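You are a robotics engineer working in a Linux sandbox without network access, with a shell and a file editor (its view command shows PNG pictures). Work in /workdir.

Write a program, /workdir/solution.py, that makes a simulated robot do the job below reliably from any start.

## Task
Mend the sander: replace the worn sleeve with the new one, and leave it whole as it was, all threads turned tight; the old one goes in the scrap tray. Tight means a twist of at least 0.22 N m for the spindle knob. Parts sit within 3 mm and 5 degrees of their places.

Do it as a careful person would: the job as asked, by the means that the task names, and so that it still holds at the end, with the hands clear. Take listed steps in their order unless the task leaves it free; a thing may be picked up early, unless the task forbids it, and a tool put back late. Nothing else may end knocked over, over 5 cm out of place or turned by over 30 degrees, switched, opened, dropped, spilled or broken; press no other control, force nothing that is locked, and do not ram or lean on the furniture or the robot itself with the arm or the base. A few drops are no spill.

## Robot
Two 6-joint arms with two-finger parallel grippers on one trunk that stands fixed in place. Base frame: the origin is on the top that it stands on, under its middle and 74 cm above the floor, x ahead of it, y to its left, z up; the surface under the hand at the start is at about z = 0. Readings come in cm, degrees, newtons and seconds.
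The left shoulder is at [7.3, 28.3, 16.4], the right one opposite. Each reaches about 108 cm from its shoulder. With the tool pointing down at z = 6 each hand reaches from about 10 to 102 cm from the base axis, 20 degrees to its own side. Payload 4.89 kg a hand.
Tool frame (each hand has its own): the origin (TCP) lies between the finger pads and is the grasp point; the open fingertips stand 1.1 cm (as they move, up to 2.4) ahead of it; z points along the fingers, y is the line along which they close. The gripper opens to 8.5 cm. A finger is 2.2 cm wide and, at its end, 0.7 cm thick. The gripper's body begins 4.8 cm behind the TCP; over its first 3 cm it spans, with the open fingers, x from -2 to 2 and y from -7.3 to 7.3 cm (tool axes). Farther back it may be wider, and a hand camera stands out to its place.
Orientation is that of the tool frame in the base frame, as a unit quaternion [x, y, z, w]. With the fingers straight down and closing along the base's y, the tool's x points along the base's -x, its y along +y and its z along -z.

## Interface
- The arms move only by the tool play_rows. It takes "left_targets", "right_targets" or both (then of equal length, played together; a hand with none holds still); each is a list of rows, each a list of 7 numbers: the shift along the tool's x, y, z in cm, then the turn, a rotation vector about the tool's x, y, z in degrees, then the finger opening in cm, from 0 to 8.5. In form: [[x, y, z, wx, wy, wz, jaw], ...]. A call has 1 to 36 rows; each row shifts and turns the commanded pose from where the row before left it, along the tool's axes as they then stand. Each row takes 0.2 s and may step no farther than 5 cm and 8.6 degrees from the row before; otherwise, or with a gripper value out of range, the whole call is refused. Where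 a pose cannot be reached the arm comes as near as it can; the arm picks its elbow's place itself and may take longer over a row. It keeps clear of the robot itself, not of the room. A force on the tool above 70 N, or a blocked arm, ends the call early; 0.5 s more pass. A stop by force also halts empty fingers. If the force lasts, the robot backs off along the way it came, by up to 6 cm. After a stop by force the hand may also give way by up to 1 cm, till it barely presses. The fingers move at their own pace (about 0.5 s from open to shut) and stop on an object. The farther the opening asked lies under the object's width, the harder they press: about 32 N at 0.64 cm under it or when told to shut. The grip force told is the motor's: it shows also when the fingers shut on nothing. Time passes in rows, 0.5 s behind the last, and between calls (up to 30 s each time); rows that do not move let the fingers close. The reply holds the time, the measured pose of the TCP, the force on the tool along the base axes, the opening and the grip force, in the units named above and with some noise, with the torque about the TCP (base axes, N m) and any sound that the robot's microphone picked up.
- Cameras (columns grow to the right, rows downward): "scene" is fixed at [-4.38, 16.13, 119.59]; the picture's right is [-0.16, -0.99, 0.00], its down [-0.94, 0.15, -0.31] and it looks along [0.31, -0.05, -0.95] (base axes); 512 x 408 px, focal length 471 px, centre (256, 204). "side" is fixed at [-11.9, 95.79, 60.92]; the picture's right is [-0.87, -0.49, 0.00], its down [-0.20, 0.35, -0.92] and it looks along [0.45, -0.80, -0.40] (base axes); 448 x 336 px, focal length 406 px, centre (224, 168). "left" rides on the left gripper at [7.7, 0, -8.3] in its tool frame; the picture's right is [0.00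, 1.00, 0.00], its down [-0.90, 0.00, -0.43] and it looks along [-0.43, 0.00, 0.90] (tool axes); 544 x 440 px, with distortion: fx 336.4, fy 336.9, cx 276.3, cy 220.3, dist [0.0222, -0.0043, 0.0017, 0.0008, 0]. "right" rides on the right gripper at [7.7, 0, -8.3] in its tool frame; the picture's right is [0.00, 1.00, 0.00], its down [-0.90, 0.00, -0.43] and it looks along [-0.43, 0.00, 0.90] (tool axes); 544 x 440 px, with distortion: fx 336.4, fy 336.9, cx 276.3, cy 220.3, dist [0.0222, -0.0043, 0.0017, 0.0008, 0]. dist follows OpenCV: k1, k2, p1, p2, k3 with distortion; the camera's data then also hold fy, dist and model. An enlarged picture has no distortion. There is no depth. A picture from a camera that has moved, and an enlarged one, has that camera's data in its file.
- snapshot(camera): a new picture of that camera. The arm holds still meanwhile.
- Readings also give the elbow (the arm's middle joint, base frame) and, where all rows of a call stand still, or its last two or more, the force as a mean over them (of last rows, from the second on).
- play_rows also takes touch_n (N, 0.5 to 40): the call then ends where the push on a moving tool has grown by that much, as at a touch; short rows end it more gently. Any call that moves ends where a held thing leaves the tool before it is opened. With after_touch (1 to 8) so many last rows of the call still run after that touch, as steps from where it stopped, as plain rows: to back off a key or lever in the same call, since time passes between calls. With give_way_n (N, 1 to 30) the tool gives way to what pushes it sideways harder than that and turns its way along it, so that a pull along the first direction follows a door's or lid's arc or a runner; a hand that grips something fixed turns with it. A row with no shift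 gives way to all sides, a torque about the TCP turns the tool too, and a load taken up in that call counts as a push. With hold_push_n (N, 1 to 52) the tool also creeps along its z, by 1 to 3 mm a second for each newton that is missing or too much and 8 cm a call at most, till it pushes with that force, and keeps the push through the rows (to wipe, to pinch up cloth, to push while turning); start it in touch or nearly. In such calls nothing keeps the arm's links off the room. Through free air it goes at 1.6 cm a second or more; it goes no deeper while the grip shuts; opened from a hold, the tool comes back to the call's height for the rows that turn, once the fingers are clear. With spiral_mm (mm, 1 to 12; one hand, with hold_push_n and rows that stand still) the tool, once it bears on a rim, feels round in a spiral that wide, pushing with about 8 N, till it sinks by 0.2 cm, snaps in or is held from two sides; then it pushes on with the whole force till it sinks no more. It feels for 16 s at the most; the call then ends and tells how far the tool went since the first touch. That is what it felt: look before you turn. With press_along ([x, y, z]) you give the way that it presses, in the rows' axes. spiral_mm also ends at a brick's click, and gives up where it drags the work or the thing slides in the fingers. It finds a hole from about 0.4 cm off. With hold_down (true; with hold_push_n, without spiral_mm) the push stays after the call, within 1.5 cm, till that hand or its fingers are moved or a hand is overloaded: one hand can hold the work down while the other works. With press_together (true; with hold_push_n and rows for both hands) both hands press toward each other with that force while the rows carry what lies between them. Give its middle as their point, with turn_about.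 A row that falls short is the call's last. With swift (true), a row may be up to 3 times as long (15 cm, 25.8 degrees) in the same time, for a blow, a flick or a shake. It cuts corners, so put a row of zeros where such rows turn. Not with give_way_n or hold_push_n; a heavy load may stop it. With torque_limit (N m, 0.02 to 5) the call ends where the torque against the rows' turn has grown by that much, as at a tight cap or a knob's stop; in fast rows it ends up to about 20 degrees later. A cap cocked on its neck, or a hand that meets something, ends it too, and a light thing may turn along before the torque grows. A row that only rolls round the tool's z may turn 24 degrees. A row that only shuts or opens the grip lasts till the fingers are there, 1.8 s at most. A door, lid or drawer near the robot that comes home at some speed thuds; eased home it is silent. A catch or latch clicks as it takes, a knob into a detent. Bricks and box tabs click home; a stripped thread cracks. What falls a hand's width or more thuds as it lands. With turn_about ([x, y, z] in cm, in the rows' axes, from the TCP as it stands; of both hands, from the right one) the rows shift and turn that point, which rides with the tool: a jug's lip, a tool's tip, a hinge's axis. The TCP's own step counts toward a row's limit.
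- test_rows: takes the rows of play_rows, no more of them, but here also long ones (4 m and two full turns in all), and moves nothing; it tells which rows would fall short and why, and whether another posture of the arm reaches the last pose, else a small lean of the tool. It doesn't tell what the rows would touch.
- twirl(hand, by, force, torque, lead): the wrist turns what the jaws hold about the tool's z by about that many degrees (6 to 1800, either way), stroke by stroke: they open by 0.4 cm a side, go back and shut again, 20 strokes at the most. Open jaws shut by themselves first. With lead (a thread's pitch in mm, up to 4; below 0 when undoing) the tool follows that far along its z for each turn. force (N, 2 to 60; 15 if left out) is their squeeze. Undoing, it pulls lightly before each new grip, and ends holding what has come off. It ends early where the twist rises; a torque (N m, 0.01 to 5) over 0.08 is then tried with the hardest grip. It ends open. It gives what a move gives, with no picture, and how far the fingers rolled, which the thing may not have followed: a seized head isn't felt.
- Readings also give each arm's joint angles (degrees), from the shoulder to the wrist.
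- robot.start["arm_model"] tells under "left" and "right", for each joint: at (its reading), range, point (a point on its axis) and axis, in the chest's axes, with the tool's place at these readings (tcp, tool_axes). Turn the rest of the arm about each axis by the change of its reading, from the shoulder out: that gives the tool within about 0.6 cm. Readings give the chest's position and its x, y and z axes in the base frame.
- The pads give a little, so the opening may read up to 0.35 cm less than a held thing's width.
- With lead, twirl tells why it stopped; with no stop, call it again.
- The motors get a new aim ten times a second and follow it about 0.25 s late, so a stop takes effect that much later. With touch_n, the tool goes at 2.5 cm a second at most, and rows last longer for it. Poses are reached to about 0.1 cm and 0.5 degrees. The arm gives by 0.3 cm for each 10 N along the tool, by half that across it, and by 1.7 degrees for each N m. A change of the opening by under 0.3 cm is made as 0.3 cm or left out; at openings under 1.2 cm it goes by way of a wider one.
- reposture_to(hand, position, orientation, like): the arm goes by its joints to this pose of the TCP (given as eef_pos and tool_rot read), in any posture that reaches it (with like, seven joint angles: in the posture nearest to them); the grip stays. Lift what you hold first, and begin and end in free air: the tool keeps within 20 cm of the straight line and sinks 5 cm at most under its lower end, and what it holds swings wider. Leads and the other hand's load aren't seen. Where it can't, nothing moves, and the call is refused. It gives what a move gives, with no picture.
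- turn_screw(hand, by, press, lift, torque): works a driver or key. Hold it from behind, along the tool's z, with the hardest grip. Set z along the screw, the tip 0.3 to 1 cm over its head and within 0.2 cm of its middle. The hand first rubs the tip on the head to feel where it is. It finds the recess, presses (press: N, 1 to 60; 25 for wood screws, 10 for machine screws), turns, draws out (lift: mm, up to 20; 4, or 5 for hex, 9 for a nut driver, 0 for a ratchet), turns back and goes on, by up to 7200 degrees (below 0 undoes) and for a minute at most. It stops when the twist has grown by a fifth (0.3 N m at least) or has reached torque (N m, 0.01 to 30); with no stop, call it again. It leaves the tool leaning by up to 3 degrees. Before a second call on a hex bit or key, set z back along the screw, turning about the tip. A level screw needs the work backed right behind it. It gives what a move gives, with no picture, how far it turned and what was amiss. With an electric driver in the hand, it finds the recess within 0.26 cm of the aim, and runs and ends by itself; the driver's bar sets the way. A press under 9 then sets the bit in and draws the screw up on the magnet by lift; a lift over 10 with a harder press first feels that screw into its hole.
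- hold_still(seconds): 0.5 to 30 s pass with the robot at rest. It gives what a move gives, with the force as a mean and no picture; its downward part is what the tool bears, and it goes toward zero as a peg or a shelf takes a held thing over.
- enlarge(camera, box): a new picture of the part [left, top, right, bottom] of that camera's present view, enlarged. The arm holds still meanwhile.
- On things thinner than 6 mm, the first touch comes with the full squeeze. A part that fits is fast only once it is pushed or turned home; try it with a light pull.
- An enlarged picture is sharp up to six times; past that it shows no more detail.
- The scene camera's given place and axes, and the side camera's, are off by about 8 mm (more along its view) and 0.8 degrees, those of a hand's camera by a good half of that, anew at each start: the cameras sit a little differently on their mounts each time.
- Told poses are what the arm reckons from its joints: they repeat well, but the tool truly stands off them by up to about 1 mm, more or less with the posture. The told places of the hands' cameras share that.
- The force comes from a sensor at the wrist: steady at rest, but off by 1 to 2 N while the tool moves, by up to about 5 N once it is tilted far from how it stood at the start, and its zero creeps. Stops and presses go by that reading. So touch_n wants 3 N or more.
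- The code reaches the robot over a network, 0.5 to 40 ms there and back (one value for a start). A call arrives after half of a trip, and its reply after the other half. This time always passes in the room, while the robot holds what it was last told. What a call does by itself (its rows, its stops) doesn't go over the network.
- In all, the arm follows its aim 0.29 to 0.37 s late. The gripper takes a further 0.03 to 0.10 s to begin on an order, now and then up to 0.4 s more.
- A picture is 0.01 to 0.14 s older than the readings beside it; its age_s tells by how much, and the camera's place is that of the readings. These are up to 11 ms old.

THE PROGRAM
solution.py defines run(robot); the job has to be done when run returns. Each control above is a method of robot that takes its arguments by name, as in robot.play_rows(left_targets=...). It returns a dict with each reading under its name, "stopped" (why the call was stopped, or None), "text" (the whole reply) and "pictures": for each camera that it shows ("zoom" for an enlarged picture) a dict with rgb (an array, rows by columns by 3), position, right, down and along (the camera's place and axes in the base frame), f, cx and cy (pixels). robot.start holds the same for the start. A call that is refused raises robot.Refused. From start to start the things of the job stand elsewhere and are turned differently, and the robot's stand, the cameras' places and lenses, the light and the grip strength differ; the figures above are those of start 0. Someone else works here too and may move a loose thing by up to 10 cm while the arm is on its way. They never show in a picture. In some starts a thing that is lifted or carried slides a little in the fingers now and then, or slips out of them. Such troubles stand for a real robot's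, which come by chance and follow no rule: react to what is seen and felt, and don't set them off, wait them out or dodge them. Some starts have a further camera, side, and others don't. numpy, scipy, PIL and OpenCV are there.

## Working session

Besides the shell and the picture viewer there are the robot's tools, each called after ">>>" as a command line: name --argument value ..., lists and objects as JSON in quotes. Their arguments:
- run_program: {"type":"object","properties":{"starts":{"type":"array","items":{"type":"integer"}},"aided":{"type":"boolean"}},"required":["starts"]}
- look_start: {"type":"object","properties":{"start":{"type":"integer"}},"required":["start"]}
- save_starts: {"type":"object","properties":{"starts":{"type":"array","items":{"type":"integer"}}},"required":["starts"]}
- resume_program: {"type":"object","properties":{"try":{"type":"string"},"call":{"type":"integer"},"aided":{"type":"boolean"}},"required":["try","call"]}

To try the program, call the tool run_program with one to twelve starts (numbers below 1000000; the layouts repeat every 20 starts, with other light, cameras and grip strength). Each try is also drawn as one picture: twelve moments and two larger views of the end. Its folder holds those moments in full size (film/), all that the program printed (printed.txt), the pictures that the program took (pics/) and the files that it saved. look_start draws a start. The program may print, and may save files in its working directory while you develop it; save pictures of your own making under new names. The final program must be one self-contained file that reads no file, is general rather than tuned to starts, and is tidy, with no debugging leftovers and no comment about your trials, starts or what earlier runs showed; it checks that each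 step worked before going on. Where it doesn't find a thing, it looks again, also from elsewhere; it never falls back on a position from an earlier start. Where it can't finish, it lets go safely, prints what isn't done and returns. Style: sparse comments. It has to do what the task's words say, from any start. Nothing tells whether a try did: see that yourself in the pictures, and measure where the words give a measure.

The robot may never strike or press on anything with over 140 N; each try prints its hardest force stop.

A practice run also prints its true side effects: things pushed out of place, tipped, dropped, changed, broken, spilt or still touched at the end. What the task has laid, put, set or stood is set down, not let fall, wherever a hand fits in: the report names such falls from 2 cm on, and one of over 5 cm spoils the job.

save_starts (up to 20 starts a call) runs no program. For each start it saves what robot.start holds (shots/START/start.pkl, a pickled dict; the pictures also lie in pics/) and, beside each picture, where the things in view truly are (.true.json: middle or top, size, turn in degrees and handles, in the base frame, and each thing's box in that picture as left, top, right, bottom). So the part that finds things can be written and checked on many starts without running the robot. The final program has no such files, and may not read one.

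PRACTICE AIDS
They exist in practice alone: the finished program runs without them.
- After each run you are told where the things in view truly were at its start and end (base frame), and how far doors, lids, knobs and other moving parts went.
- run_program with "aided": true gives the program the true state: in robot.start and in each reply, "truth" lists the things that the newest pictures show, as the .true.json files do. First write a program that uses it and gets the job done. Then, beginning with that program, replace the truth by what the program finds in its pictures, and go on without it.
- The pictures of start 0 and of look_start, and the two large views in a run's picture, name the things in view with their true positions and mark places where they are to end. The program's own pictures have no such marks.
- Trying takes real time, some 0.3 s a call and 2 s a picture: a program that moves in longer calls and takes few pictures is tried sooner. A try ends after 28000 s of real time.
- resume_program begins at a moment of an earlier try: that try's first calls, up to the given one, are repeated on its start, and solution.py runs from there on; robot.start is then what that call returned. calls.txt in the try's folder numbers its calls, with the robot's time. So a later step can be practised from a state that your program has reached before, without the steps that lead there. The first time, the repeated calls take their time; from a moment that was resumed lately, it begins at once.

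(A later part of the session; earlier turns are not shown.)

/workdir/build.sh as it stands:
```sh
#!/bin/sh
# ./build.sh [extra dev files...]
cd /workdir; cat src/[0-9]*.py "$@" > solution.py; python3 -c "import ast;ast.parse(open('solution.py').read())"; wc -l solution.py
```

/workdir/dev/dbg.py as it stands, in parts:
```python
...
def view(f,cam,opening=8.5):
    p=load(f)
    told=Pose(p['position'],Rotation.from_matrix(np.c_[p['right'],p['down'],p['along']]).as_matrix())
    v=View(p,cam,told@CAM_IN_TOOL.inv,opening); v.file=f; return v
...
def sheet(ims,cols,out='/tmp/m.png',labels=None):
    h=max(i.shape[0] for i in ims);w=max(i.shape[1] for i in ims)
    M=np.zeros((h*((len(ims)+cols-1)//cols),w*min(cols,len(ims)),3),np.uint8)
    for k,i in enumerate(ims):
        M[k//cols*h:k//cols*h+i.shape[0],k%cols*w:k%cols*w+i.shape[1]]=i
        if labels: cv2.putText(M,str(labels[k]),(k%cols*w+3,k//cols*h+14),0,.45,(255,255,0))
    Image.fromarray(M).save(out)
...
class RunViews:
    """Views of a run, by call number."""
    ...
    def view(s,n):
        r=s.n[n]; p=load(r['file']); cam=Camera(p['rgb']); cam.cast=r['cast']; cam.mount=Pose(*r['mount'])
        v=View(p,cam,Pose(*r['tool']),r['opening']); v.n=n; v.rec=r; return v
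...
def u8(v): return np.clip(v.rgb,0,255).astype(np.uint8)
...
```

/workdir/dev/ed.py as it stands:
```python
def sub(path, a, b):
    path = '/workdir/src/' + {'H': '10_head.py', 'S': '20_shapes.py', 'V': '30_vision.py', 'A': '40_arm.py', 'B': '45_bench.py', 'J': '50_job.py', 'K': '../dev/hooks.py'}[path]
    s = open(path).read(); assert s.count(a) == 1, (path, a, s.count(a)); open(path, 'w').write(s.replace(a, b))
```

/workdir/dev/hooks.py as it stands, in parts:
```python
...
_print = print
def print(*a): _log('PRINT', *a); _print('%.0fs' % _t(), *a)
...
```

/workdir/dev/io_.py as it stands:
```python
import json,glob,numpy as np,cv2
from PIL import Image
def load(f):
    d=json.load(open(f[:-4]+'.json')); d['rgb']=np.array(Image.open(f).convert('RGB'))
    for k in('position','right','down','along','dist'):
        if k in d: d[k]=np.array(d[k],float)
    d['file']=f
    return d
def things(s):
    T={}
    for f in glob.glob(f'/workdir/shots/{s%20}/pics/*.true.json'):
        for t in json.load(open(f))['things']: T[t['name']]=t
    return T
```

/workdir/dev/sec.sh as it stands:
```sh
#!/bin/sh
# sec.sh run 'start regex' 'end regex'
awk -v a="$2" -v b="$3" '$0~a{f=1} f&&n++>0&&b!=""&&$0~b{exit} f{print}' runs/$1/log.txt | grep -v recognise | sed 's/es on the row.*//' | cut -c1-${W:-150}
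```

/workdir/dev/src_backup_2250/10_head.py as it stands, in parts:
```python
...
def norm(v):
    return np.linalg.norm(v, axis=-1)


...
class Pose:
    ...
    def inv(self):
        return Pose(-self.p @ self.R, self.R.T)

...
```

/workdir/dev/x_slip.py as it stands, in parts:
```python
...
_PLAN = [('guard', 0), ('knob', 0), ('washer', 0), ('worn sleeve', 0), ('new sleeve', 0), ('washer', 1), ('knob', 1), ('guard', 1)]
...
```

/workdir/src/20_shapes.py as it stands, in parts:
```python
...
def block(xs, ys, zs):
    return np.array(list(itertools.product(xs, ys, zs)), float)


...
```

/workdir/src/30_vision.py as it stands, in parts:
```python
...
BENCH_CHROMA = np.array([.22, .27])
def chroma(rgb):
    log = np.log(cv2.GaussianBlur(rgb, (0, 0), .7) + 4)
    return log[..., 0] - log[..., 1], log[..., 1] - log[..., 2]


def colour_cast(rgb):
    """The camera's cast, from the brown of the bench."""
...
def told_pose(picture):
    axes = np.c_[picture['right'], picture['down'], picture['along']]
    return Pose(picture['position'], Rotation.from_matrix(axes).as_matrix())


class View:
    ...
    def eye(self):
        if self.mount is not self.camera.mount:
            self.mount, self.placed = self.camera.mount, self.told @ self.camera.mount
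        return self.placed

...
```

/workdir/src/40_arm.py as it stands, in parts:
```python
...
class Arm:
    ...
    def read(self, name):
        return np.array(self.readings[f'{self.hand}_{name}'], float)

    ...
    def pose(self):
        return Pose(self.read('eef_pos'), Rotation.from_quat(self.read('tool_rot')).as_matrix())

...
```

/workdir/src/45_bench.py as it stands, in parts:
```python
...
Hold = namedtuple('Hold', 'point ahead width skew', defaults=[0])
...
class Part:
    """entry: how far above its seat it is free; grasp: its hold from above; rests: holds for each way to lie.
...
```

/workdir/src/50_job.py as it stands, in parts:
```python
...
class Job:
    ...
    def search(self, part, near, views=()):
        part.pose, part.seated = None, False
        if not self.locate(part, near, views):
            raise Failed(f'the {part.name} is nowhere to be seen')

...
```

View /tmp/m.png

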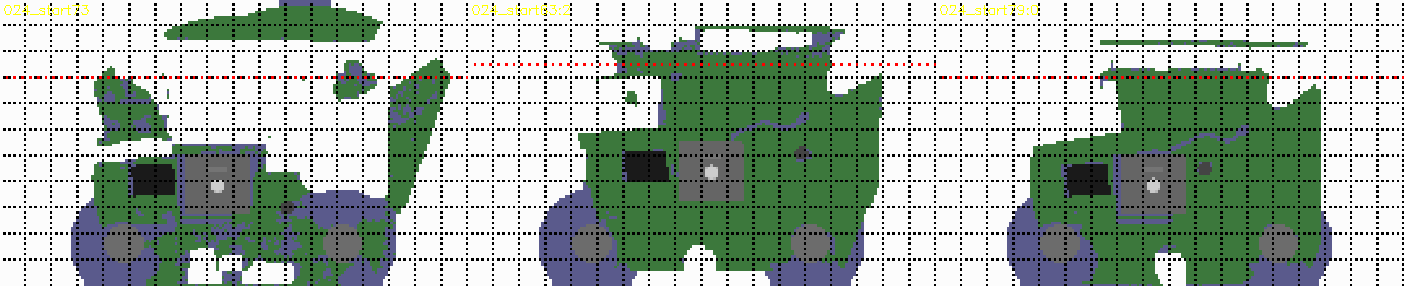

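```bash
cd /workdir && cat > /tmp/t.py <<'E'
exec(open('/workdir/dev/dbg.py').read())
R=RunViews('024_start73'); ims=[];L=[]
p=load('/workdir/runs/024_start73/pics/000_right.png'); ims.append(cv2.resize(p['rgb'],None,fx=.7,fy=.7)); L.append('start')
print(R.recs[0]['cast'])
for r in R.recs[:8]:
    if 'file' not in r: continue
    v=R.view(r['n']); 
    if len(ims)<8 and r['n'] in (R.recs[0]['n'],R.recs[5]['n'],R.recs[6]['n']):
        ims.append(cv2.resize(u8(v),None,fx=.7,fy=.7)); ims.append(cv2.resize(np.dstack([(v.tones['bench']*255).astype(np.uint8)]*3),None,fx=.7,fy=.7)); L+=[r['n']]*2
        print(r['n'],colour_cast(v.rgb))
        x,y=chroma(v.rgb); print(np.c_[[np.median(x[a:a+30,b:b+30]) for a in (20,100,200) for b in (30,250,480)],[np.median(y[a:a+30,b:b+30]) for a in (20,100,200) for b in (30,250,480)]].round(2).tolist())
sheet(ims,4,labels=L)
E
python3 /tmp/t.py
```

```text
[0. 0.]
```

View /tmp/m.png

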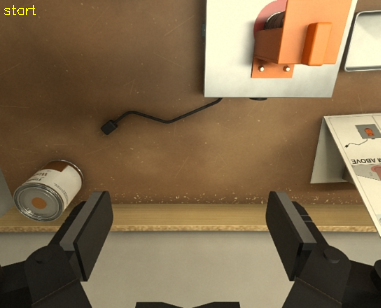

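```bash
cd /workdir && cat > /tmp/t.py <<'E'
exec(open('/workdir/dev/dbg.py').read())
seen={}
for f in sorted(glob.glob('/workdir/runs/*/pics/000_[rl]*.png')+glob.glob('/workdir/shots/*/pics/*_[rl]*t.png')):
    m=re.search(r'start(\d+)/|shots/(\d+)/',f); s=int(m.group(1) or m.group(2)); seen[(s,f.split('_')[-1][0])]=f
def mode(p):
    x,y=chroma(p['rgb'].astype(np.float32)); eye=told_pose(p)
    q=eye.inv(block(np.arange(12,60,.5),np.arange(-55,55,.5),[0])); uv=(p['f']*q[:,:2]/q[:,2:]+[p['cx'],p['cy']]).astype(int)
    ok=(uv>=0).all(1)&(uv[:,0]<x.shape[1])&(uv[:,1]<x.shape[0]*.6); u,v=uv[ok].T
    c=np.c_[x[v,u],y[v,u]]; c=c[(c.sum(1)>.2)&(c.sum(1)<1.1)]
    H,a,b=np.histogram2d(*c.T,bins=np.arange(-.2,1,.02)); H=cv2.GaussianBlur(H,(0,0),1.5); i,j=np.unravel_index(H.argmax(),H.shape)
    return np.array([a[i],b[j]])+.01,len(c)/ok.sum()
rows=[]
for k,f in sorted(seen.items()):
    p=load(f); m,fr=mode(p); rows.append((k,m-BENCH_CHROMA,colour_cast(p['rgb']),fr))
M=np.array([r[1] for r in rows]); print(len(rows),M.min(0),M.max(0),M.std(0),np.corrcoef(M.T)[0,1])
for r in rows:
    if norm(r[1]-r[2])>.035 or r[3]<.4: print(r[0],r[1].round(2),r[2].round(2),round(r[3],2))
d=M[:,1]-M[:,0]; print(np.sort(d).round(2)[[0,1,2,3,-4,-3,-2,-1]], np.sort(M.sum(1)).round(2)[[0,1,2,3,-4,-3,-2,-1]])
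E
python3 /tmp/t.py
```

```text
118 [-0.09 -0.1 ] [0.13 0.18] [0.044 0.048] 0.7676362358527279
(3, 'r') [ 0.09 -0.  ] [0.1  0.04] 0.77
(5, 'r') [ 0.05 -0.04] [ 0.06 -0.01] 0.92
(10, 'r') [-0.03 -0.08] [-0.   -0.05] 0.9
(21, 'r') [ 0.05 -0.02] [0.07 0.01] 0.98
(23, 'r') [-0.01 -0.02] [0.02 0.01] 0.88
(28, 'r') [0.13 0.12] [0.1  0.09] 0.93
(30, 'r') [-0.03 -0.1 ] [ 0.   -0.05] 0.87
(34, 'l') [-0.05 -0.1 ] [-0.04 -0.05] 0.44
(34, 'r') [-0.03 -0.06] [-0.01 -0.02] 0.82
(45, 'r') [-0.05 -0.1 ] [-0.01 -0.06] 0.97
(61, 'r') [-0.03 -0.06] [-0.01 -0.03] 0.97
(63, 'l') [ 0.01 -0.02] [0.02 0.02] 0.63
(73, 'r') [0.07 0.18] [0. 0.] 0.87
[-0.11 -0.09 -0.09 -0.09  0.03  0.03  0.05  0.11] [-0.19 -0.15 -0.15 -0.13  0.21  0.21  0.25  0.25]
```

```bash
cd /workdir && PYTHONPATH=dev python3 - <<'E'
from ed import sub
sub('V','''    x, y = chroma(rgb.astype(np.float32))
    brown = (x > .12) & (x < .6) & (y > .15) & (y < .6) & (y - x < .11) & (x - y < .15)
    if brown.mean() < .05:
        return np.zeros(2)
    return np.array([np.median(x[brown]), np.median(y[brown])]) - BENCH_CHROMA
''','''    off = np.dstack(chroma(rgb[:len(rgb) * 3 // 5].astype(np.float32))).reshape(-1, 2) - BENCH_CHROMA
    cast = np.zeros(2)
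    for paler, deeper, hue in ((.3, .7, .25), (.25, .4, .1), (.22, .3, .08)):
        depth, tint = (off - cast) @ [1, 1], (off - cast) @ [1, -1]
        brown = (depth > -paler) & (depth < deeper) & (np.abs(tint) < hue)
        if brown.mean() > .05:
            cast = np.median(off[brown], 0)
    return cast
''')
E
cat >> /tmp/t.py <<'E'
def old(rgb):
    x, y = chroma(rgb.astype(np.float32))
    brown = (x > .12) & (x < .6) & (y > .15) & (y < .6) & (y - x < .11) & (x - y < .15)
    return np.array([np.median(x[brown]), np.median(y[brown])]) - BENCH_CHROMA
D=np.array([r[2]-old(load(seen[r[0]])['rgb']) for r in rows]); print('vs old',D.mean(0),D.std(0))
print([(r[0],d.round(2).tolist()) for r,d in zip(rows,D) if norm(d)>.04])
E
python3 /tmp/t.py
```

```text
118 [-0.09 -0.1 ] [0.13 0.18] [0.044 0.048] 0.7676362358527279
(21, 'r') [ 0.05 -0.02] [0.08 0.01] 0.98
(30, 'r') [-0.03 -0.1 ] [-0.01 -0.07] 0.87
(45, 'r') [-0.05 -0.1 ] [-0.02 -0.07] 0.97
(61, 'r') [-0.03 -0.06] [-0.01 -0.03] 0.97
[-0.11 -0.09 -0.09 -0.09  0.03  0.03  0.05  0.11] [-0.19 -0.15 -0.15 -0.13  0.21  0.21  0.25  0.25]
vs old [-0.001 -0.004] [0.004 0.012]
[((73, 'r'), [0.02, 0.09])]
```

```bash
cd /workdir && cat > /tmp/t.py <<'E'
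exec(open('/workdir/dev/dbg.py').read())
out=[]
for f in sorted(glob.glob('/workdir/runs/02[1-4]_start*/views.pkl')):
    d=pickle.load(open(f,'rb'))
    if not d['maps']: continue
    h=d['maps'][0]; s=[f for r in d['views'] for f in r['fits'] if f[0]=='sander'][1]
    c=s[3][0].astype(int)+[10,90,0]
    out.append((round(float((h[c[0]+14:c[0]+35,c[1]-30:c[1]]==0).mean()),2),round(float((h[c[0]-8:c[0]+10,c[1]-40:c[1]-15]==0).mean()),2),f.split('/')[3]))
print(sorted(out)[:8]); print(sorted(out,key=lambda e:e[1])[:8])
E
python3 /tmp/t.py; cat > /tmp/t2.py <<'E'
exec(open('/workdir/dev/dbg.py').read())
R=RunViews('024_start63'); rs=[r for r in R.recs if 'file' in r and 74<r['n']<86]
sheet([u8(R.view(r['n'])) for r in rs[-2:]],2)
print([f[3] for f in rs[-2]['fits']][:1]); print([t for t in rs[-1]['truth'].values() if t['name']=='leaflet'])
E
python3 /tmp/t2.py
```

```text
[(0.03, 0.5, '024_start73'), (0.93, 0.94, '022_start16'), (0.93, 0.95, '021_start3'), (0.93, 0.95, '021_start7'), (0.93, 0.95, '023_start20'), (0.93, 0.95, '024_start60'), (0.93, 0.95, '024_start77'), (0.93, 0.96, '022_start13')]
[(0.03, 0.5, '024_start73'), (0.94, 0.94, '021_start8'), (0.94, 0.94, '022_start12'), (0.94, 0.94, '022_start15'), (0.93, 0.94, '022_start16'), (0.94, 0.94, '023_start18'), (0.94, 0.94, '023_start22'), (0.94, 0.94, '023_start28')]
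[(array([57.653, 10.346, -0.074]), array([[-0.233, -0.187,  0.954],
       [ 0.042, -0.982, -0.182],
       [ 0.972, -0.002,  0.237]]))]
[{'name': 'leaflet', 'centre': [58.7, 36.4, 13.3], 'size': [42.0, 19.3, 26.5], 'yaw': -85.0, 'tilt': 0, 'foot_top_z': [0.0, 26.5]}]
```

View /tmp/m.png

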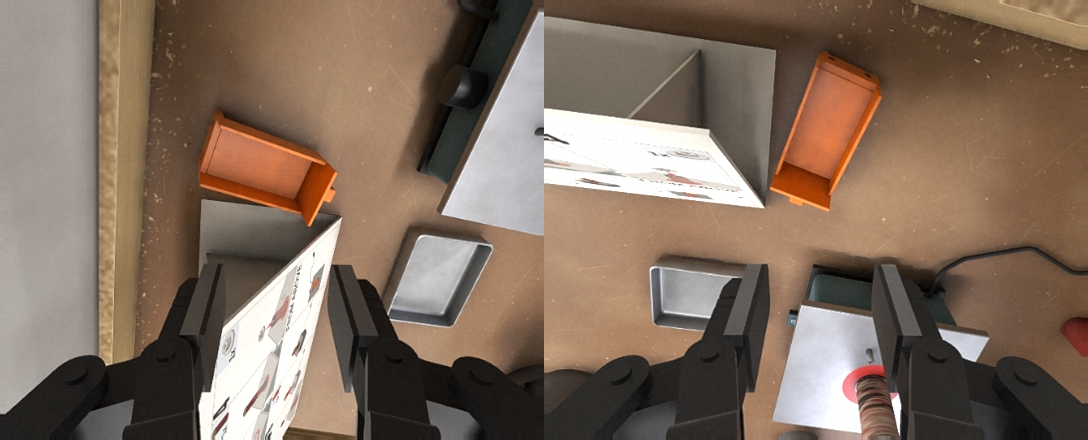

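```bash
cd /workdir && PYTHONPATH=dev python3 - <<'E'
from ed import sub
sub('J','''        ('y', 103): [Hold((1.8, 0, 7.5), .6, 7.15), tab],
        ('y', -78): [Hold((3, 0, 7.5), .6, 7.15), tab],
        ('x', 90): [Hold((2.4, 2.7, 7.5), .8, 3.95), tab_across],
        ('x', -90): [Hold((2.4, -2.7, 7.5), .8, 3.95), tab_across]})''','''        ('y', 103): [Hold((1.8, 0, 7.5), .6, 7.15), tab, Hold((.9, 0, 14.2), 1.5, 2.7, 90)],
        ('y', -78): [Hold((3, 0, 7.5), .6, 7.15), tab, Hold((6.3, 0, .4), 1.5, .8, 90)],
        ('x', 90): [Hold((2.4, 2.7, 7.5), .8, 3.95), tab_across, Hold((6.3, 1.8, .4), 1.5, .8, 90)],
        ('x', -90): [Hold((2.4, -2.7, 7.5), .8, 3.95), tab_across, Hold((6.3, -1.8, .4), 1.5, .8, 90)]})''')
E
cat > dev/x_skew.py <<'E'

# ======== experiment: the first pick of a lying guard must use the lengthwise hold
_holds = Part.holds
_ONCE = [1]
def _holds2(s):
    h = _holds(s)
    if s.name == 'guard' and _ONCE and not s.seated and s.pose.tilt > 12:
        _ONCE.clear(); _print('    lengthwise hold', h[-1]); return h[-1:] + h[:-1]
    return h
Part.holds = _holds2
_PLAN[5] = ('guard', 0)
E
./build.sh dev/hooks.py dev/x_slip.py dev/x_skew.py
```

```text
1607 solution.py
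```

>>> run_program --starts '[60,61,62,63,64,65,68,71,73,77,78,79]' --aided true

```text
start 60: the program ran to its end; ended at 603 s after 532 calls; force stops 0; side effects: none; picture: runs/025_start60/film.png
truly, at the start (base frame, cm): new sleeve middle [27.1, -17.8, 3.8], turned -77.0 degrees; collar washer middle [23.2, 6.0, 19.7], turned -90.0 degrees; spindle guard middle [25.9, 6.0, 19.0], turned -90.0 degrees; spindle knob middle [23.2, 6.0, 21.6], turned -90.0 degrees; worn sleeve middle [23.2, 6.0, 15.2], turned -90.0 degrees; scrap top [25.2, 31.0, 0.4], turned -87.0 degrees; leaflet middle [55.3, 41.1, 13.3], turned -85.0 degrees
truly, at the end (base frame, cm): new sleeve middle [23.2, 5.9, 15.2], turned -47.0 degrees; collar washer middle [23.2, 6.0, 19.7], turned -105.0 degrees; spindle guard middle [25.9, 6.0, 19.0], turned -90.0 degrees; spindle knob middle [23.2, 6.0, 21.6], turned 96.0 degrees; worn sleeve middle [25.2, 31.0, 4.2], turned -33.0 degrees; leaflet middle [55.3, 41.1, 13.3], turned -85.0 degrees
61s guard: it slipped out of the fingers; trying again
95s guard: injected drop at [42.  5.  9.]; trying again
333s worn sleeve: injected drop at [24. 13. 18.]; trying again
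597s The sander is mended.

start 61: the program ran to its end; ended at 646 s after 557 calls; force stops 0; side effects: none; picture: runs/025_start61/film.png
truly, at the start (base frame, cm): new sleeve middle [38.7, -21.4, 3.8], turned -102.0 degrees; collar washer middle [28.2, -4.0, 19.7], turned -90.0 degrees; spindle guard middle [30.9, -4.0, 19.0], turned -90.0 degrees; worn sleeve middle [28.2, -4.0, 15.2], turned -90.0 degrees; scrap top [30.2, 21.0, 0.4], turned -87.0 degrees; wood stain tin middle [63.7, -53.0, 5.9], turned -54.0 degrees
truly, at the end (base frame, cm): new sleeve middle [28.2, -4.0, 15.2], turned -71.0 degrees; collar washer middle [28.2, -4.0, 19.7], turned -105.0 degrees; spindle guard middle [30.9, -4.0, 19.0], turned -91.0 degrees; spindle knob middle [28.2, -4.0, 21.6], turned 27.0 degrees; worn sleeve middle [30.1, 21.0, 4.2], turned -60.0 degrees; scrap top [30.2, 21.0, 0.4], turned -87.0 degrees; leaflet middle [52.5, 33.8, 13.3], turned -97.0 degrees
232s washer: injected drop at [ 33. -25.   9.]; trying again
431s knob: it has moved; trying again
592s guard: injected drop at [48. -5.  7.]; trying again
640s The sander is mended.

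start 62: the program ran to its end; ended at 581 s after 510 calls; force stops 0; side effects: none; picture: runs/025_start62/film.png
truly, at the start (base frame, cm): new sleeve middle [19.3, -21.0, 3.8], turned 95.0 degrees; collar washer middle [23.2, 6.0, 19.7], turned -90.0 degrees; spindle guard middle [25.9, 6.0, 19.0], turned -90.0 degrees; spindle knob middle [23.2, 6.0, 21.6], turned -90.0 degrees; worn sleeve middle [23.2, 6.0, 15.2], turned -90.0 degrees; scrap top [25.2, 31.0, 0.4], turned -87.0 degrees
truly, at the end (base frame, cm): new sleeve middle [23.2, 6.0, 15.2], turned 123.0 degrees; collar washer middle [23.2, 6.1, 19.7], turned -85.0 degrees; spindle guard middle [25.9, 6.0, 19.0], turned -90.0 degrees; spindle knob middle [23.2, 6.0, 21.6], turned 112.0 degrees; worn sleeve middle [25.2, 31.0, 4.2], turned -49.0 degrees; scrap top [25.2, 31.0, 0.4], turned -87.0 degrees; leaflet middle [53.8, 46.0, 13.3], turned -88.0 degrees
221s washer: injected drop at [ 24. -13.   3.]; trying again
361s new sleeve: injected drop at [22. -0. 22.]; trying again
576s The sander is mended.

start 63: the program ran to its end; ended at 628 s after 572 calls; force stops 0; side effects: none; picture: runs/025_start63/film.png
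truly, at the start (base frame, cm): new sleeve middle [40.6, -38.6, 3.8], turned -49.0 degrees; collar washer middle [33.2, -4.0, 19.7], turned -90.0 degrees; spindle guard middle [35.9, -4.0, 19.0], turned -90.0 degrees; spindle knob middle [33.2, -4.0, 21.6], turned -90.0 degrees; worn sleeve middle [33.2, -4.0, 15.2], turned -90.0 degrees; scrap top [35.2, 21.0, 0.4], turned -87.0 degrees
truly, at the end (base frame, cm): new sleeve middle [33.2, -3.9, 15.2], turned 0.0 degrees; collar washer middle [33.2, -4.0, 19.7], turned -84.0 degrees; spindle guard middle [35.9, -4.0, 19.0], turned -90.0 degrees; spindle knob middle [33.2, -4.0, 21.6], turned 145.0 degrees; worn sleeve middle [35.2, 21.0, 4.2], turned -59.0 degrees
68s guard: injected drop at [53. -5.  9.]; trying again
387s knob: injected drop at [33. -5. 24.]; trying again
    knob true ([27.0, -11.0, 12.7], 63) found (array([ 27. , -11. ,  12.7]), 63) 
623s The sander is mended.

start 64: the program ran to its end; ended at 635 s after 620 calls; force stops 0; side effects: none; picture: runs/025_start64/film.png
truly, at the start (base frame, cm): new sleeve middle [42.9, -13.6, 3.8], turned 4.0 degrees; collar washer middle [33.2, 11.0, 19.7], turned -90.0 degrees; spindle guard middle [35.9, 11.0, 19.0], turned -90.0 degrees; spindle knob middle [33.2, 11.0, 21.6], turned -90.0 degrees; worn sleeve middle [33.2, 11.0, 15.2], turned -90.0 degrees; scrap top [35.2, 36.0, 0.4], turned -87.0 degrees; leaflet middle [64.4, 37.4, 13.3], turned -95.0 degrees
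truly, at the end (base frame, cm): new sleeve middle [33.2, 10.9, 15.2], turned 32.0 degrees; collar washer middle [33.2, 11.0, 19.7], turned -100.0 degrees; spindle guard middle [35.9, 11.0, 19.0], turned -90.0 degrees; spindle knob middle [33.2, 11.0, 21.6], turned -64.0 degrees; worn sleeve middle [35.1, 36.0, 4.2], turned -45.0 degrees; scrap top [35.2, 36.0, 0.4], turned -87.0 degrees
308s new sleeve: injected drop at [ 43. -13.   9.]; trying again
392s knob: injected drop at [32.  7. 24.]; trying again
    knob true ([25.3, 8.3, 12.7], 63) found (array([25.2,  8.3, 12.6]), 62) 
441s knob: the right arm fell short; trying again
630s The sander is mended.

start 65: the program ran to its end; ended at 749 s after 630 calls; force stops 0; side effects: none; picture: runs/025_start65/film.png
truly, at the start (base frame, cm): new sleeve middle [38.8, -45.2, 3.8], turned -10.0 degrees; collar washer middle [28.2, -9.0, 19.7], turned -90.0 degrees; spindle guard middle [30.9, -9.0, 19.0], turned -90.0 degrees; spindle knob middle [28.2, -9.0, 21.6], turned -90.0 degrees; worn sleeve middle [28.2, -9.0, 15.2], turned -90.0 degrees; scrap top [30.2, 16.0, 0.4], turned -87.0 degrees; wood stain tin middle [63.7, -58.0, 5.9], turned -54.0 degrees
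truly, at the end (base frame, cm): new sleeve middle [28.1, -9.1, 15.2], turned 51.0 degrees; collar washer middle [28.2, -8.9, 19.7], turned -80.0 degrees; spindle guard middle [65.4, -6.9, 3.4], turned -33.0 degrees; spindle knob middle [28.2, -9.0, 21.6], turned 67.0 degrees; worn sleeve middle [30.1, 16.0, 4.2], turned -29.0 degrees; scrap top [30.2, 16.0, 0.4], turned -87.0 degrees
72s guard: injected drop at [ 47. -10.   9.]; trying again
    guard true ([51.5, 2.2, 3.6], 90) found (array([51.5,  2.2,  3.7]), 90) 
    lengthwise hold Hold(point=(6.3, -1.8, 0.4), ahead=1.5, width=0.8, skew=90)
    guard true ([53.0, -9.1, 3.6], 90) found (array([53. , -9. ,  3.7]), 90) 
605s guard: injected drop at [ 49. -13.   9.]; trying again
    guard true ([65.4, -6.9, 3.4], 103) found (array([65.4, -6.9,  3.4]), 103) 
635s guard: the hands find no way to it; trying again
    guard true ([65.4, -6.9, 3.4], 103) found (array([65.3, -6.9,  3.4]), 104) 
651s guard: the hands find no way to it; trying again
    guard true ([65.4, -6.9, 3.4], 103) found (array([65.3, -6.9,  3.4]), 103) 
666s guard: the hands find no way to it; trying again
    guard true ([65.4, -6.9, 3.4], 103) found (array([65.3, -6.9,  3.4]), 104) 
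680s guard: the hands find no way to it; trying again
    guard true ([65.4, -6.9, 3.4], 103) found (array([65.3, -6.9,  3.5]), 104) 
693s guard: the hands find no way to it; trying again
    guard true ([65.4, -6.9, 3.4], 103) found (array([65.4, -6.9,  3.4]), 104) 
708s guard: the hands find no way to it; trying again
    guard true ([65.4, -6.9, 3.4], 103) found (array([65.3, -6.9,  3.4]), 104) 
722s guard: the hands find no way to it; trying again
    guard true ([65.4, -6.9, 3.4], 103) found (array([65.3, -6.9,  3.4]), 104) 
735s guard: the hands find no way to it; trying again
    guard true ([65.4, -6.9, 3.4], 103) found (array([65.3, -6.9,  3.4]), 104) 
749s guard: the hands find no way to it; trying again
749s Not done: fit the guard and what follows (the guard could not be handled).

start 68: the program ran to its end; ended at 904 s after 918 calls; force stops 0; side effects: none; picture: runs/025_start68/film.png
truly, at the start (base frame, cm): new sleeve middle [29.9, -18.4, 3.8], turned -45.0 degrees; collar washer middle [23.2, 1.0, 19.7], turned -90.0 degrees; spindle guard middle [25.9, 1.0, 19.0], turned -90.0 degrees; spindle knob middle [23.2, 1.0, 21.6], turned -90.0 degrees; worn sleeve middle [23.2, 1.0, 15.2], turned -90.0 degrees; scrap top [25.2, 26.0, 0.4], turned -87.0 degrees; leaflet middle [51.3, 30.4, 13.3], turned -80.0 degrees
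truly, at the end (base frame, cm): new sleeve middle [23.2, 1.0, 15.2], turned -13.0 degrees; collar washer middle [23.3, 1.1, 19.7], turned -10.0 degrees; spindle guard middle [25.9, 1.0, 19.0], turned -91.0 degrees; spindle knob middle [23.2, 1.0, 21.6], turned 73.0 degrees; worn sleeve middle [25.1, 26.0, 4.2], turned -45.0 degrees; scrap top [25.2, 26.0, 0.4], turned -87.0 degrees; leaflet middle [51.6, 30.9, 13.3], turned -79.0 degrees
176s knob: injected drop at [ 21. -10.  15.]; trying again
    knob true None found (array([ 30.8, -40.8,   1.3]), 179) 
    knob true ([34.9, -41.9, 1.2], 180) found (array([ 35.1, -41.9,   1.3]), 179) 
294s knob: the right arm has no way there; trying again
    knob true ([35.2, -45.7, 1.5], 62) found (array([ 35.4, -45.7,   1.4]), 62) 
512s new sleeve: injected drop at [ 30. -18.   7.]; trying again
732s guard: it slipped out of the fingers; trying again
    guard true ([43.1, 0.7, 3.6], 90) found (array([43.2,  0.7,  3.5]), 90) 
    lengthwise hold Hold(point=(6.3, -1.8, 0.4), ahead=1.5, width=0.8, skew=90)
    guard true ([48.9, -3.1, 3.6], 90) found (array([49.1, -3. ,  3.6]), 90) 
    guard true ([34.9, -48.0, 3.6], 90) found (array([ 35.1, -48.1,   3.6]), 90) 
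899s The sander is mended.

start 71: the program ran to its end; ended at 699 s after 658 calls; force stops 0; side effects: none; picture: runs/025_start71/film.png
truly, at the start (base frame, cm): new sleeve middle [30.1, -21.1, 3.8], turned -37.0 degrees; collar washer middle [23.2, -4.0, 19.7], turned -90.0 degrees; spindle guard middle [25.9, -4.0, 19.0], turned -90.0 degrees; spindle knob middle [23.2, -4.0, 21.6], turned -90.0 degrees; worn sleeve middle [23.2, -4.0, 15.2], turned -90.0 degrees; scrap top [25.2, 21.0, 0.4], turned -87.0 degrees; wood stain tin middle [58.7, -53.0, 5.9], turned -54.0 degrees
truly, at the end (base frame, cm): new sleeve middle [23.1, -4.0, 15.2], turned -20.0 degrees; collar washer middle [23.2, -4.0, 19.7], turned 179.0 degrees; spindle guard middle [25.8, -4.0, 19.0], turned -90.0 degrees; spindle knob middle [23.2, -4.0, 21.6], turned -154.0 degrees; worn sleeve middle [23.0, 19.9, 3.9], turned 155.0 degrees; scrap top [25.2, 21.1, 0.4], turned -87.0 degrees; leaflet middle [49.8, 28.8, 13.3], turned -85.0 degrees
70s guard: injected drop at [43. -4.  3.]; trying again
    guard true ([44.2, 2.5, 3.7], 91) found (array([44.2,  2.6,  3.6]), 92) 
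    lengthwise hold Hold(point=(6.3, -1.8, 0.4), ahead=1.5, width=0.8, skew=90)
89s guard: it has moved; trying again
    guard true ([45.0, 2.3, 3.6], 90) found (array([45. ,  2.3,  3.6]), 90) 
    guard true ([47.0, -5.0, 3.6], 90) found (array([47. , -5. ,  3.5]), 90) 
398s worn sleeve: injected drop at [25. 14.  9.]; trying again
    worn sleeve true ([25.3, 10.2, 5.0], 47) found (array([25.2, 10. ,  4.5]), 45) 
    worn sleeve true ([23.0, 19.9, 3.9], 114) found (array([22.9, 19.9,  3.7]), 66) 
460s new sleeve: it has moved; trying again
694s The sander is mended.

start 73: the program ran to its end; ended at 520 s after 501 calls; force stops 0; side effects: none; picture: runs/025_start73/film.png
truly, at the start (base frame, cm): new sleeve middle [19.8, -20.7, 3.8], turned -130.0 degrees; collar washer middle [28.2, 6.0, 19.7], turned -90.0 degrees; spindle guard middle [30.9, 6.0, 19.0], turned -90.0 degrees; spindle knob middle [28.2, 6.0, 21.6], turned -90.0 degrees; worn sleeve middle [28.2, 6.0, 15.2], turned -90.0 degrees; scrap top [30.2, 31.0, 0.4], turned -87.0 degrees; leaflet middle [54.7, 45.0, 13.3], turned -86.0 degrees
truly, at the end (base frame, cm): rubber drum middle [28.2, 6.0, 15.2], turned -90.0 degrees; new sleeve middle [15.1, -7.6, 3.8], turned -119.0 degrees; collar washer middle [42.0, -16.1, 0.7], turned 137.0 degrees; spindle guard middle [51.1, 2.9, 7.8], turned -105.0 degrees; spindle knob middle [34.0, -15.9, 1.2], turned 13.0 degrees; worn sleeve middle [30.2, 31.0, 4.2], turned -45.0 degrees; scrap top [30.2, 31.0, 0.4], turned -87.0 degrees; leaflet middle [54.7, 45.0, 13.3], turned -86.0 degrees
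329s new sleeve: injected drop at [ 23. -10.  11.]; trying again
358s new sleeve: it has moved; trying again
384s new sleeve: it has moved; trying again
402s new sleeve: it has moved; trying again
422s new sleeve: it has moved; trying again
441s new sleeve: it has moved; trying again
462s new sleeve: it has moved; trying again
479s new sleeve: it has moved; trying again
494s new sleeve: it has moved; trying again
512s new sleeve: it has moved; trying again
512s Not done: fit the new sleeve and what follows (the new sleeve could not be handled).

start 77: the program ran to its end; ended at 568 s after 510 calls; force stops 0; side effects: none; picture: runs/025_start77/film.png
truly, at the start (base frame, cm): new sleeve middle [29.3, -18.2, 3.8], turned 18.0 degrees; collar washer middle [28.2, 11.0, 19.7], turned -90.0 degrees; spindle guard middle [30.9, 11.0, 19.0], turned -90.0 degrees; spindle knob middle [28.2, 11.0, 21.6], turned -90.0 degrees; worn sleeve middle [28.2, 11.0, 15.2], turned -90.0 degrees; scrap top [30.2, 36.0, 0.4], turned -87.0 degrees; leaflet middle [55.3, 45.3, 13.3], turned -106.0 degrees
truly, at the end (base frame, cm): new sleeve middle [28.2, 10.9, 15.2], turned 49.0 degrees; collar washer middle [28.2, 10.9, 19.7], turned -110.0 degrees; spindle guard middle [31.0, 11.0, 19.0], turned -90.0 degrees; spindle knob middle [28.2, 11.0, 21.6], turned 59.0 degrees; worn sleeve middle [30.2, 36.0, 4.2], turned -44.0 degrees; scrap top [30.2, 36.0, 0.4], turned -87.0 degrees; leaflet middle [55.3, 45.3, 13.3], turned -106.0 degrees
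183s knob: injected drop at [37. -5. 12.]; trying again
312s worn sleeve: injected drop at [28. 11. 24.]; trying again
563s The sander is mended.

start 78: the program ran to its end; ended at 835 s after 722 calls; force stops 0; side effects: none; picture: runs/025_start78/film.png
truly, at the start (base frame, cm): new sleeve middle [28.6, -13.4, 3.8], turned 141.0 degrees; collar washer middle [33.2, 11.0, 19.7], turned -90.0 degrees; spindle guard middle [35.9, 11.0, 19.0], turned -90.0 degrees; spindle knob middle [33.2, 11.0, 21.6], turned -90.0 degrees; worn sleeve middle [33.2, 11.0, 15.2], turned -90.0 degrees; scrap top [35.2, 36.0, 0.4], turned -87.0 degrees; leaflet middle [63.9, 39.9, 13.3], turned -85.0 degrees; scrap tray middle [35.2, 36.0, 1.5], turned -87.0 degrees
truly, at the end (base frame, cm): new sleeve middle [33.3, 11.0, 15.2], turned 161.0 degrees; collar washer middle [33.3, 11.0, 19.7], turned -180.0 degrees; spindle guard middle [36.0, 10.9, 19.0], turned -90.0 degrees; spindle knob middle [33.2, 11.0, 21.6], turned -170.0 degrees; worn sleeve middle [35.2, 36.0, 4.2], turned -45.0 degrees; scrap top [35.2, 36.0, 0.4], turned -87.0 degrees
66s guard: injected drop at [54.  9.  9.]; trying again
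249s washer: it slipped out of the fingers; trying again
375s new sleeve: it has moved; trying again
486s knob: injected drop at [36.  6. 24.]; trying again
    knob true None found (array([43.3,  8.6, 12.5]), 179) 
    guard true None found (array([56. ,  8. ,  7.8]), 0) 
    knob true ([38.8, -11.0, 1.6], 90) found (array([ 38.9, -10.9,   1.7]), 89) 
830s The sander is mended.

start 79: the program ran to its end; ended at 451 s after 348 calls; force stops 0; side effects: none; picture: runs/025_start79/film.png
truly, at the start (base frame, cm): new sleeve middle [34.7, -13.7, 3.8], turned -101.0 degrees; collar washer middle [28.2, 6.0, 19.7], turned -90.0 degrees; spindle guard middle [30.9, 6.0, 19.0], turned -90.0 degrees; spindle knob middle [28.2, 6.0, 21.6], turned -90.0 degrees; worn sleeve middle [28.2, 6.0, 15.2], turned -90.0 degrees; scrap top [30.2, 31.0, 0.4], turned -87.0 degrees
truly, at the end (base frame, cm): new sleeve middle [33.9, -15.8, 3.8], turned -75.0 degrees; collar washer middle [28.2, 6.0, 19.7], turned -90.0 degrees; spindle guard middle [51.0, 3.9, 7.8], turned -105.0 degrees; spindle knob middle [70.5, 5.2, 1.5], turned 119.0 degrees; worn sleeve middle [28.2, 6.0, 15.2], turned -90.0 degrees; scrap top [30.2, 31.0, 0.4], turned -87.0 degrees; leaflet middle [55.5, 40.3, 13.3], turned -81.0 degrees
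180s knob: injected drop at [26. -1. 20.]; trying again
    knob true ([70.5, 5.2, 1.5], 62) found (array([70.5,  5.3,  1.4]), 62) 
294s knob: the hands find no way to it; trying again
    knob true ([70.5, 5.2, 1.5], 62) found (array([70.5,  5.3,  1.5]), 62) 
314s knob: the hands find no way to it; trying again
    knob true ([70.5, 5.2, 1.5], 62) found (array([70.6,  5.3,  1.5]), 62) 
334s knob: the hands find no way to it; trying again
    knob true ([70.5, 5.2, 1.5], 62) found (array([70.6,  5.3,  1.5]), 61) 
354s knob: the hands find no way to it; trying again
    knob true ([70.5, 5.2, 1.5], 62) found (array([70.6,  5.3,  1.5]), 62) 
373s knob: the hands find no way to it; trying again
    knob true ([70.5, 5.2, 1.5], 62) found (array([70.6,  5.3,  1.5]), 62) 
391s knob: the hands find no way to it; trying again
    knob true ([70.5, 5.2, 1.5], 62) found (array([70.5,  5.3,  1.5]), 62) 
412s knob: the hands find no way to it; trying again
    knob true ([70.5, 5.2, 1.5], 62) found (array([70.6,  5.3,  1.5]), 62) 
431s knob: the hands find no way to it; trying again
    knob true ([70.5, 5.2, 1.5], 62) found (array([70.6,  5.3,  1.5]), 62) 
451s knob: the hands find no way to it; trying again
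451s Not done: take the knob off and what follows (the knob could not be handled).
```

```bash
cd /workdir && cat > dev/moved.py <<'E'
exec(open('/workdir/dev/dbg.py').read())
for run in sys.argv[1:]:
    d=pickle.load(open(f'/workdir/runs/{run}/views.pkl','rb')); last={}
    for r in d['views']:
        for n,t in r['truth'].items():
            if n in ('leaflet','scrap tray','wood stain tin') or n not in ('spindle guard','spindle knob','collar washer','worn sleeve','new sleeve','rubber drum','scrap'):
                c=np.array(t.get('centre',t.get('top')))
                if n in last and norm(c-last[n][1])>.15: print(run,n,'between',last[n][0],r['n'],last[n][1],c)
                last[n]=(r['n'],c)
E
python3 dev/moved.py $(cd runs; ls -d 025_start* )
```

```text
025_start68 leaflet between 768 776 [51.3 30.4 13.3] [51.6 30.9 13.3]
025_start71 leaflet between 60 72 [45.9 28.2 13.3] [45.9 28.4 13.3]
025_start71 leaflet between 75 81 [45.9 28.4 13.3] [49.8 28.8 13.3]
```

```bash
cd /workdir && W=175 dev/sec.sh 025_start71 'DROP guard' '> free_place' | grep -v "fit examine" | head -44; echo; W=175 dev/sec.sh 025_start68 '#75[5-9] ' '#78[0-9] ' | grep -v "fit examine" | head -40
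```

```text
  69.5 DROP guard at [45.39 -4.84 18.7 ]
  69.5 PRINT guard: injected drop at [43. -4.  3.]; trying again
  70.5    #67 r n1  p[45.39, -4.84, 18.69] F[-0.1, -0.2, 0.8] M0.020 op3.88 g0.2  
  71.9    #68 r n4  p[45.38, -4.83, 23.74] F[-0.1, -0.3, -0.2] M0.000 op3.88 g0.1  
  71.9 > search guard [45.89 -4.91 10.76] 
  71.9 > examine guard [45.89 -4.91  7.79]
  73.4    #70 r n4  p[45.37, -4.84, 38.7] F[-0.1, 0.3, -0.1] M0.000 op3.88 g0.1  
  75.8    #71 r n9  p[46.58, -8.97, 38.8] F[-0.2, 0.3, 0.6] M0.010 op3.88 g0.0  
  79.6    #74 r n12  p[49.93, -4.34, 38.82] F[0.0, -0.2, 0.3] M0.010 op3.88 g0.0  
  79.6 < examine True
  79.6   roomiest right guard 2 map 2 None
  79.6   roomiest right guard 33 map 3 yaw 7 pitch 30 twist -28 crowd 14.0
  79.6 > take right guard [44.88  2.37  6.96] y7.5 t150.0 pitch 30
  82.1    #77 r n1  p[49.93, -4.34, 38.81] F[0.2, -0.2, 0.3] M0.010 op6.08 g0.2  
  87.4    #79 r n23  p[47.31, 2.72, 38.77] F[0.9, -1.3, 1.5] M-0.100 op6.08 g0.2  
  89.4    #80 r n7  p[47.45, 2.83, 11.27] F[0.2, -0.9, 1.8] M-0.050 op6.08 g0.5  
  89.4   fit confirm spindle guard v81 sup 0.27 [52.74 -0.03  3.76] y-96.9 t92.0 d [ 0.44 -0.93 -0.03] ERR [-0.19 -0.11 -0.13] tilt 90
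  89.4   fit confirm spindle guard v81 sup 0.27 [52.74 -0.03  3.76] y-96.9 t92.0 d [ 0.44 -0.93 -0.03] ERR [-0.19 -0.11 -0.13] tilt 90
  89.4 PRINT guard: it has moved; trying again
  90.9    #82 r n4  p[49.95, 3.16, 15.63] F[0.3, -1.1, 1.2] M-0.090 op6.08 g0.0  
  90.9 > search guard [44.23  2.58  3.56] 
  90.9 > examine guard [44.23  2.58  7.79]
  92.8    #84 r n6  p[49.93, 3.11, 38.73] F[0.2, -1.3, 1.1] M-0.100 op6.08 g0.0  
  94.4    #85 r n4  p[40.22, 1.83, 38.72] F[0.3, -0.1, 0.5] M0.030 op6.08 g0.0  
  98.1    #88 r n12  p[44.97, -1.42, 38.76] F[0.0, 0.0, 0.3] M0.000 op6.08 g0.1  
  98.1 < examine True
  98.1   roomiest right guard 33 map 4 yaw 1 pitch 12 twist -34 crowd 8.0
  98.1 > take right guard [45.5   1.96  7.13] y1.0 t168.0 pitch 12
 102.4    #92 r n13  p[46.54, 2.05, 38.73] F[0.0, -0.7, 0.3] M-0.020 op6.08 g0.0  
 104.4    #93 r n7  p[46.6, 2.09, 11.99] F[-0.1, -0.2, 1.0] M0.010 op6.08 g0.1  
 104.4   fit confirm spindle guard v94 sup 0.79 [52.9  -0.31  3.65] y80.4 t89.7 d [ 0.03 -0.01  0.01] ERR [ 0.07 -0.02  0.09] tilt 90
 105.2    #95 r n1  p[46.45, 1.96, 11.6] F[0.2, -0.5, 0.7] M-0.010 op6.08 g0.1  
 107.7    #96 r n9 {'touch_n': 6} p[45.56, 1.98, 7.29] F[0.0, -0.4, 0.9] M-0.010 op6.08 g0.1  
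 108.5    #97 r n1  p[45.59, 2.01, 7.19] F[-0.1, -0.4, 1.1] M0.010 op6.08 g0.2  
 108.5   fit confirm spindle guard v98 sup 0.68 [52.91 -0.28  3.63] y51.9 t89.6 d [ 0.01  0.04 -0.02] ERR [ 0.07 -0.02  0.1 ] tilt 90
 110.5    #99 r n1  p[45.59, 1.99, 7.21] F[0.5, -0.7, 2.2] M-0.050 op3.99 g31.2  
 110.5   fit inspect spindle guard v100 sup 0.65 [52.92 -0.28  3.63] y18.0 t89.8 d [ 0.01 -0.   -0.  ] ERR [-0.02 -0.01  0.1 ] tilt 90
 111.8    #101 r n3  p[45.5, 1.92, 9.13] F[0.3, -0.5, -1.2] M-0.010 op3.99 g31.6  
 111.8   fit inspect spindle guard v102 sup 0.76 [52.82 -0.32  5.78] y-50.2 t91.0 d [-0.01  0.04  0.23] ERR [-0.02  0.06  0.19] tilt 90

 719.7    #755 r n2  p[43.7, 0.41, 20.82] F[0.5, 0.5, 0.2] M0.010 op3.87 g0.0  
 719.7   fit confirm spindle guard v756 sup 0.95 [42.7   2.34  0.03] y-60.6 t0.2 d [-0.   -0.02 -0.02] ERR [0.1  0.07 0.01] tilt 0
 720.6    #757 r n1  p[43.83, 0.45, 20.43] F[0.1, 0.5, 0.6] M0.000 op3.87 g0.1  
 721.4    #758 r n1  p[43.65, 0.38, 20.27] F[0.5, 0.5, 0.2] M0.000 op3.87 g0.1  
 722.2    #759 r n1  p[43.73, 0.41, 20.4] F[0.2, 0.7, -1.2] M0.000 op3.87 g0.0  
 723.1    #760 r n1  p[43.71, 0.4, 20.27] F[0.5, 1.0, -1.3] M0.000 op3.87 g0.0  
 725.5    #761 r n9 {'touch_n': 6} p[43.76, 0.44, 15.91] F[0.5, 0.1, -0.1] M0.010 op3.87 g0.3  
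 726.3    #762 r n1  p[43.66, 0.3, 15.81] F[0.8, 0.4, 0.1] M0.010 op3.87 g0.0  
 727.2    #763 r n1  p[43.73, 0.44, 15.8] F[-0.2, 0.2, 0.3] M0.000 op3.87 g0.0  
 727.2   fit confirm spindle guard v764 sup 0.81 [42.71  2.35  0.01] y-60.6 t0.3 d [ 0.01  0.01 -0.02] ERR [0.1 0.1 0. ] tilt 0
 728.3    #765 r n1  p[43.73, 0.45, 15.81] F[0.3, 0.2, 0.6] M0.000 op1.8 g33.3  
 728.3   fit inspect spindle guard v766 sup 0.91 [42.79  2.4   0.02] y-60.4 t0.4 d [0.09 0.05 0.02] ERR [0.18 0.03 0.02] tilt 0
 729.6    #767 r n3  p[43.71, 0.41, 17.83] F[0.3, 1.0, -2.0] M0.000 op1.8 g34.1  
 729.6   fit inspect spindle guard v768 sup 0.92 [42.82  2.39  2.03] y-60.4 t0.5 d [ 0.04  0.03 -0.01] ERR [0.19 0.02 0.02] tilt 0
 729.6 > slide_on right
 731.8    #770 r n8  p[43.78, 0.39, 39.43] F[0.2, 0.5, -0.5] M0.000 op0.0 g27.2 e tool; the commanded pose is now the measured one ['heard: thud']
 731.8 PRINT guard: it slipped out of the fingers; trying again
 732.9    #771 r n1  p[43.78, 0.4, 39.44] F[0.3, 0.5, -0.5] M-0.010 op3.87 g0.1  
 734.3    #772 r n4  p[43.75, 0.39, 44.44] F[0.0, 1.1, -0.5] M0.010 op3.87 g0.0  
 734.3 > search guard [44.17  0.01 31.42] 
 734.3 > examine guard [44.17  0.01  7.79]
 735.4    #774 r n2  p[45.21, -3.97, 44.42] F[-0.1, 1.6, -0.1] M-0.010 op3.87 g0.0  
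 736.5    #775 r n2  p[45.14, -3.88, 38.74] F[0.1, 0.3, -0.1] M0.020 op3.87 g0.0  
 740.2    #778 r n12  p[48.12, 0.97, 38.75] F[0.0, 0.5, -0.4] M0.010 op3.87 g0.1  
 740.2 < examine True
 740.2   roomiest right guard 3 map 26 None
 740.2   roomiest right guard 33 map 27 yaw 27 pitch 6 twist -8 crowd 0.7
 740.2 > take right guard [42.91  0.92  7.03] y27.1 t174.0 pitch 6
```

```bash
cd /workdir && cat > /tmp/t2.py <<'E'
exec(open('/workdir/dev/dbg.py').read())
ims=[];L=[]
for run,lo,hi in (('025_start71',70,85),('025_start68',762,780)):
    R=RunViews(run); rs=[r for r in R.recs if 'file' in r and lo<r['n']<hi][:4]
    ims+=[cv2.resize(u8(R.view(r['n'])),None,fx=.65,fy=.65) for r in rs]; L+=[run[-2:]+' v%d'%r['n'] for r in rs]
sheet(ims,4,labels=L)
E
python3 /tmp/t2.py
```

```text
(no output)
```

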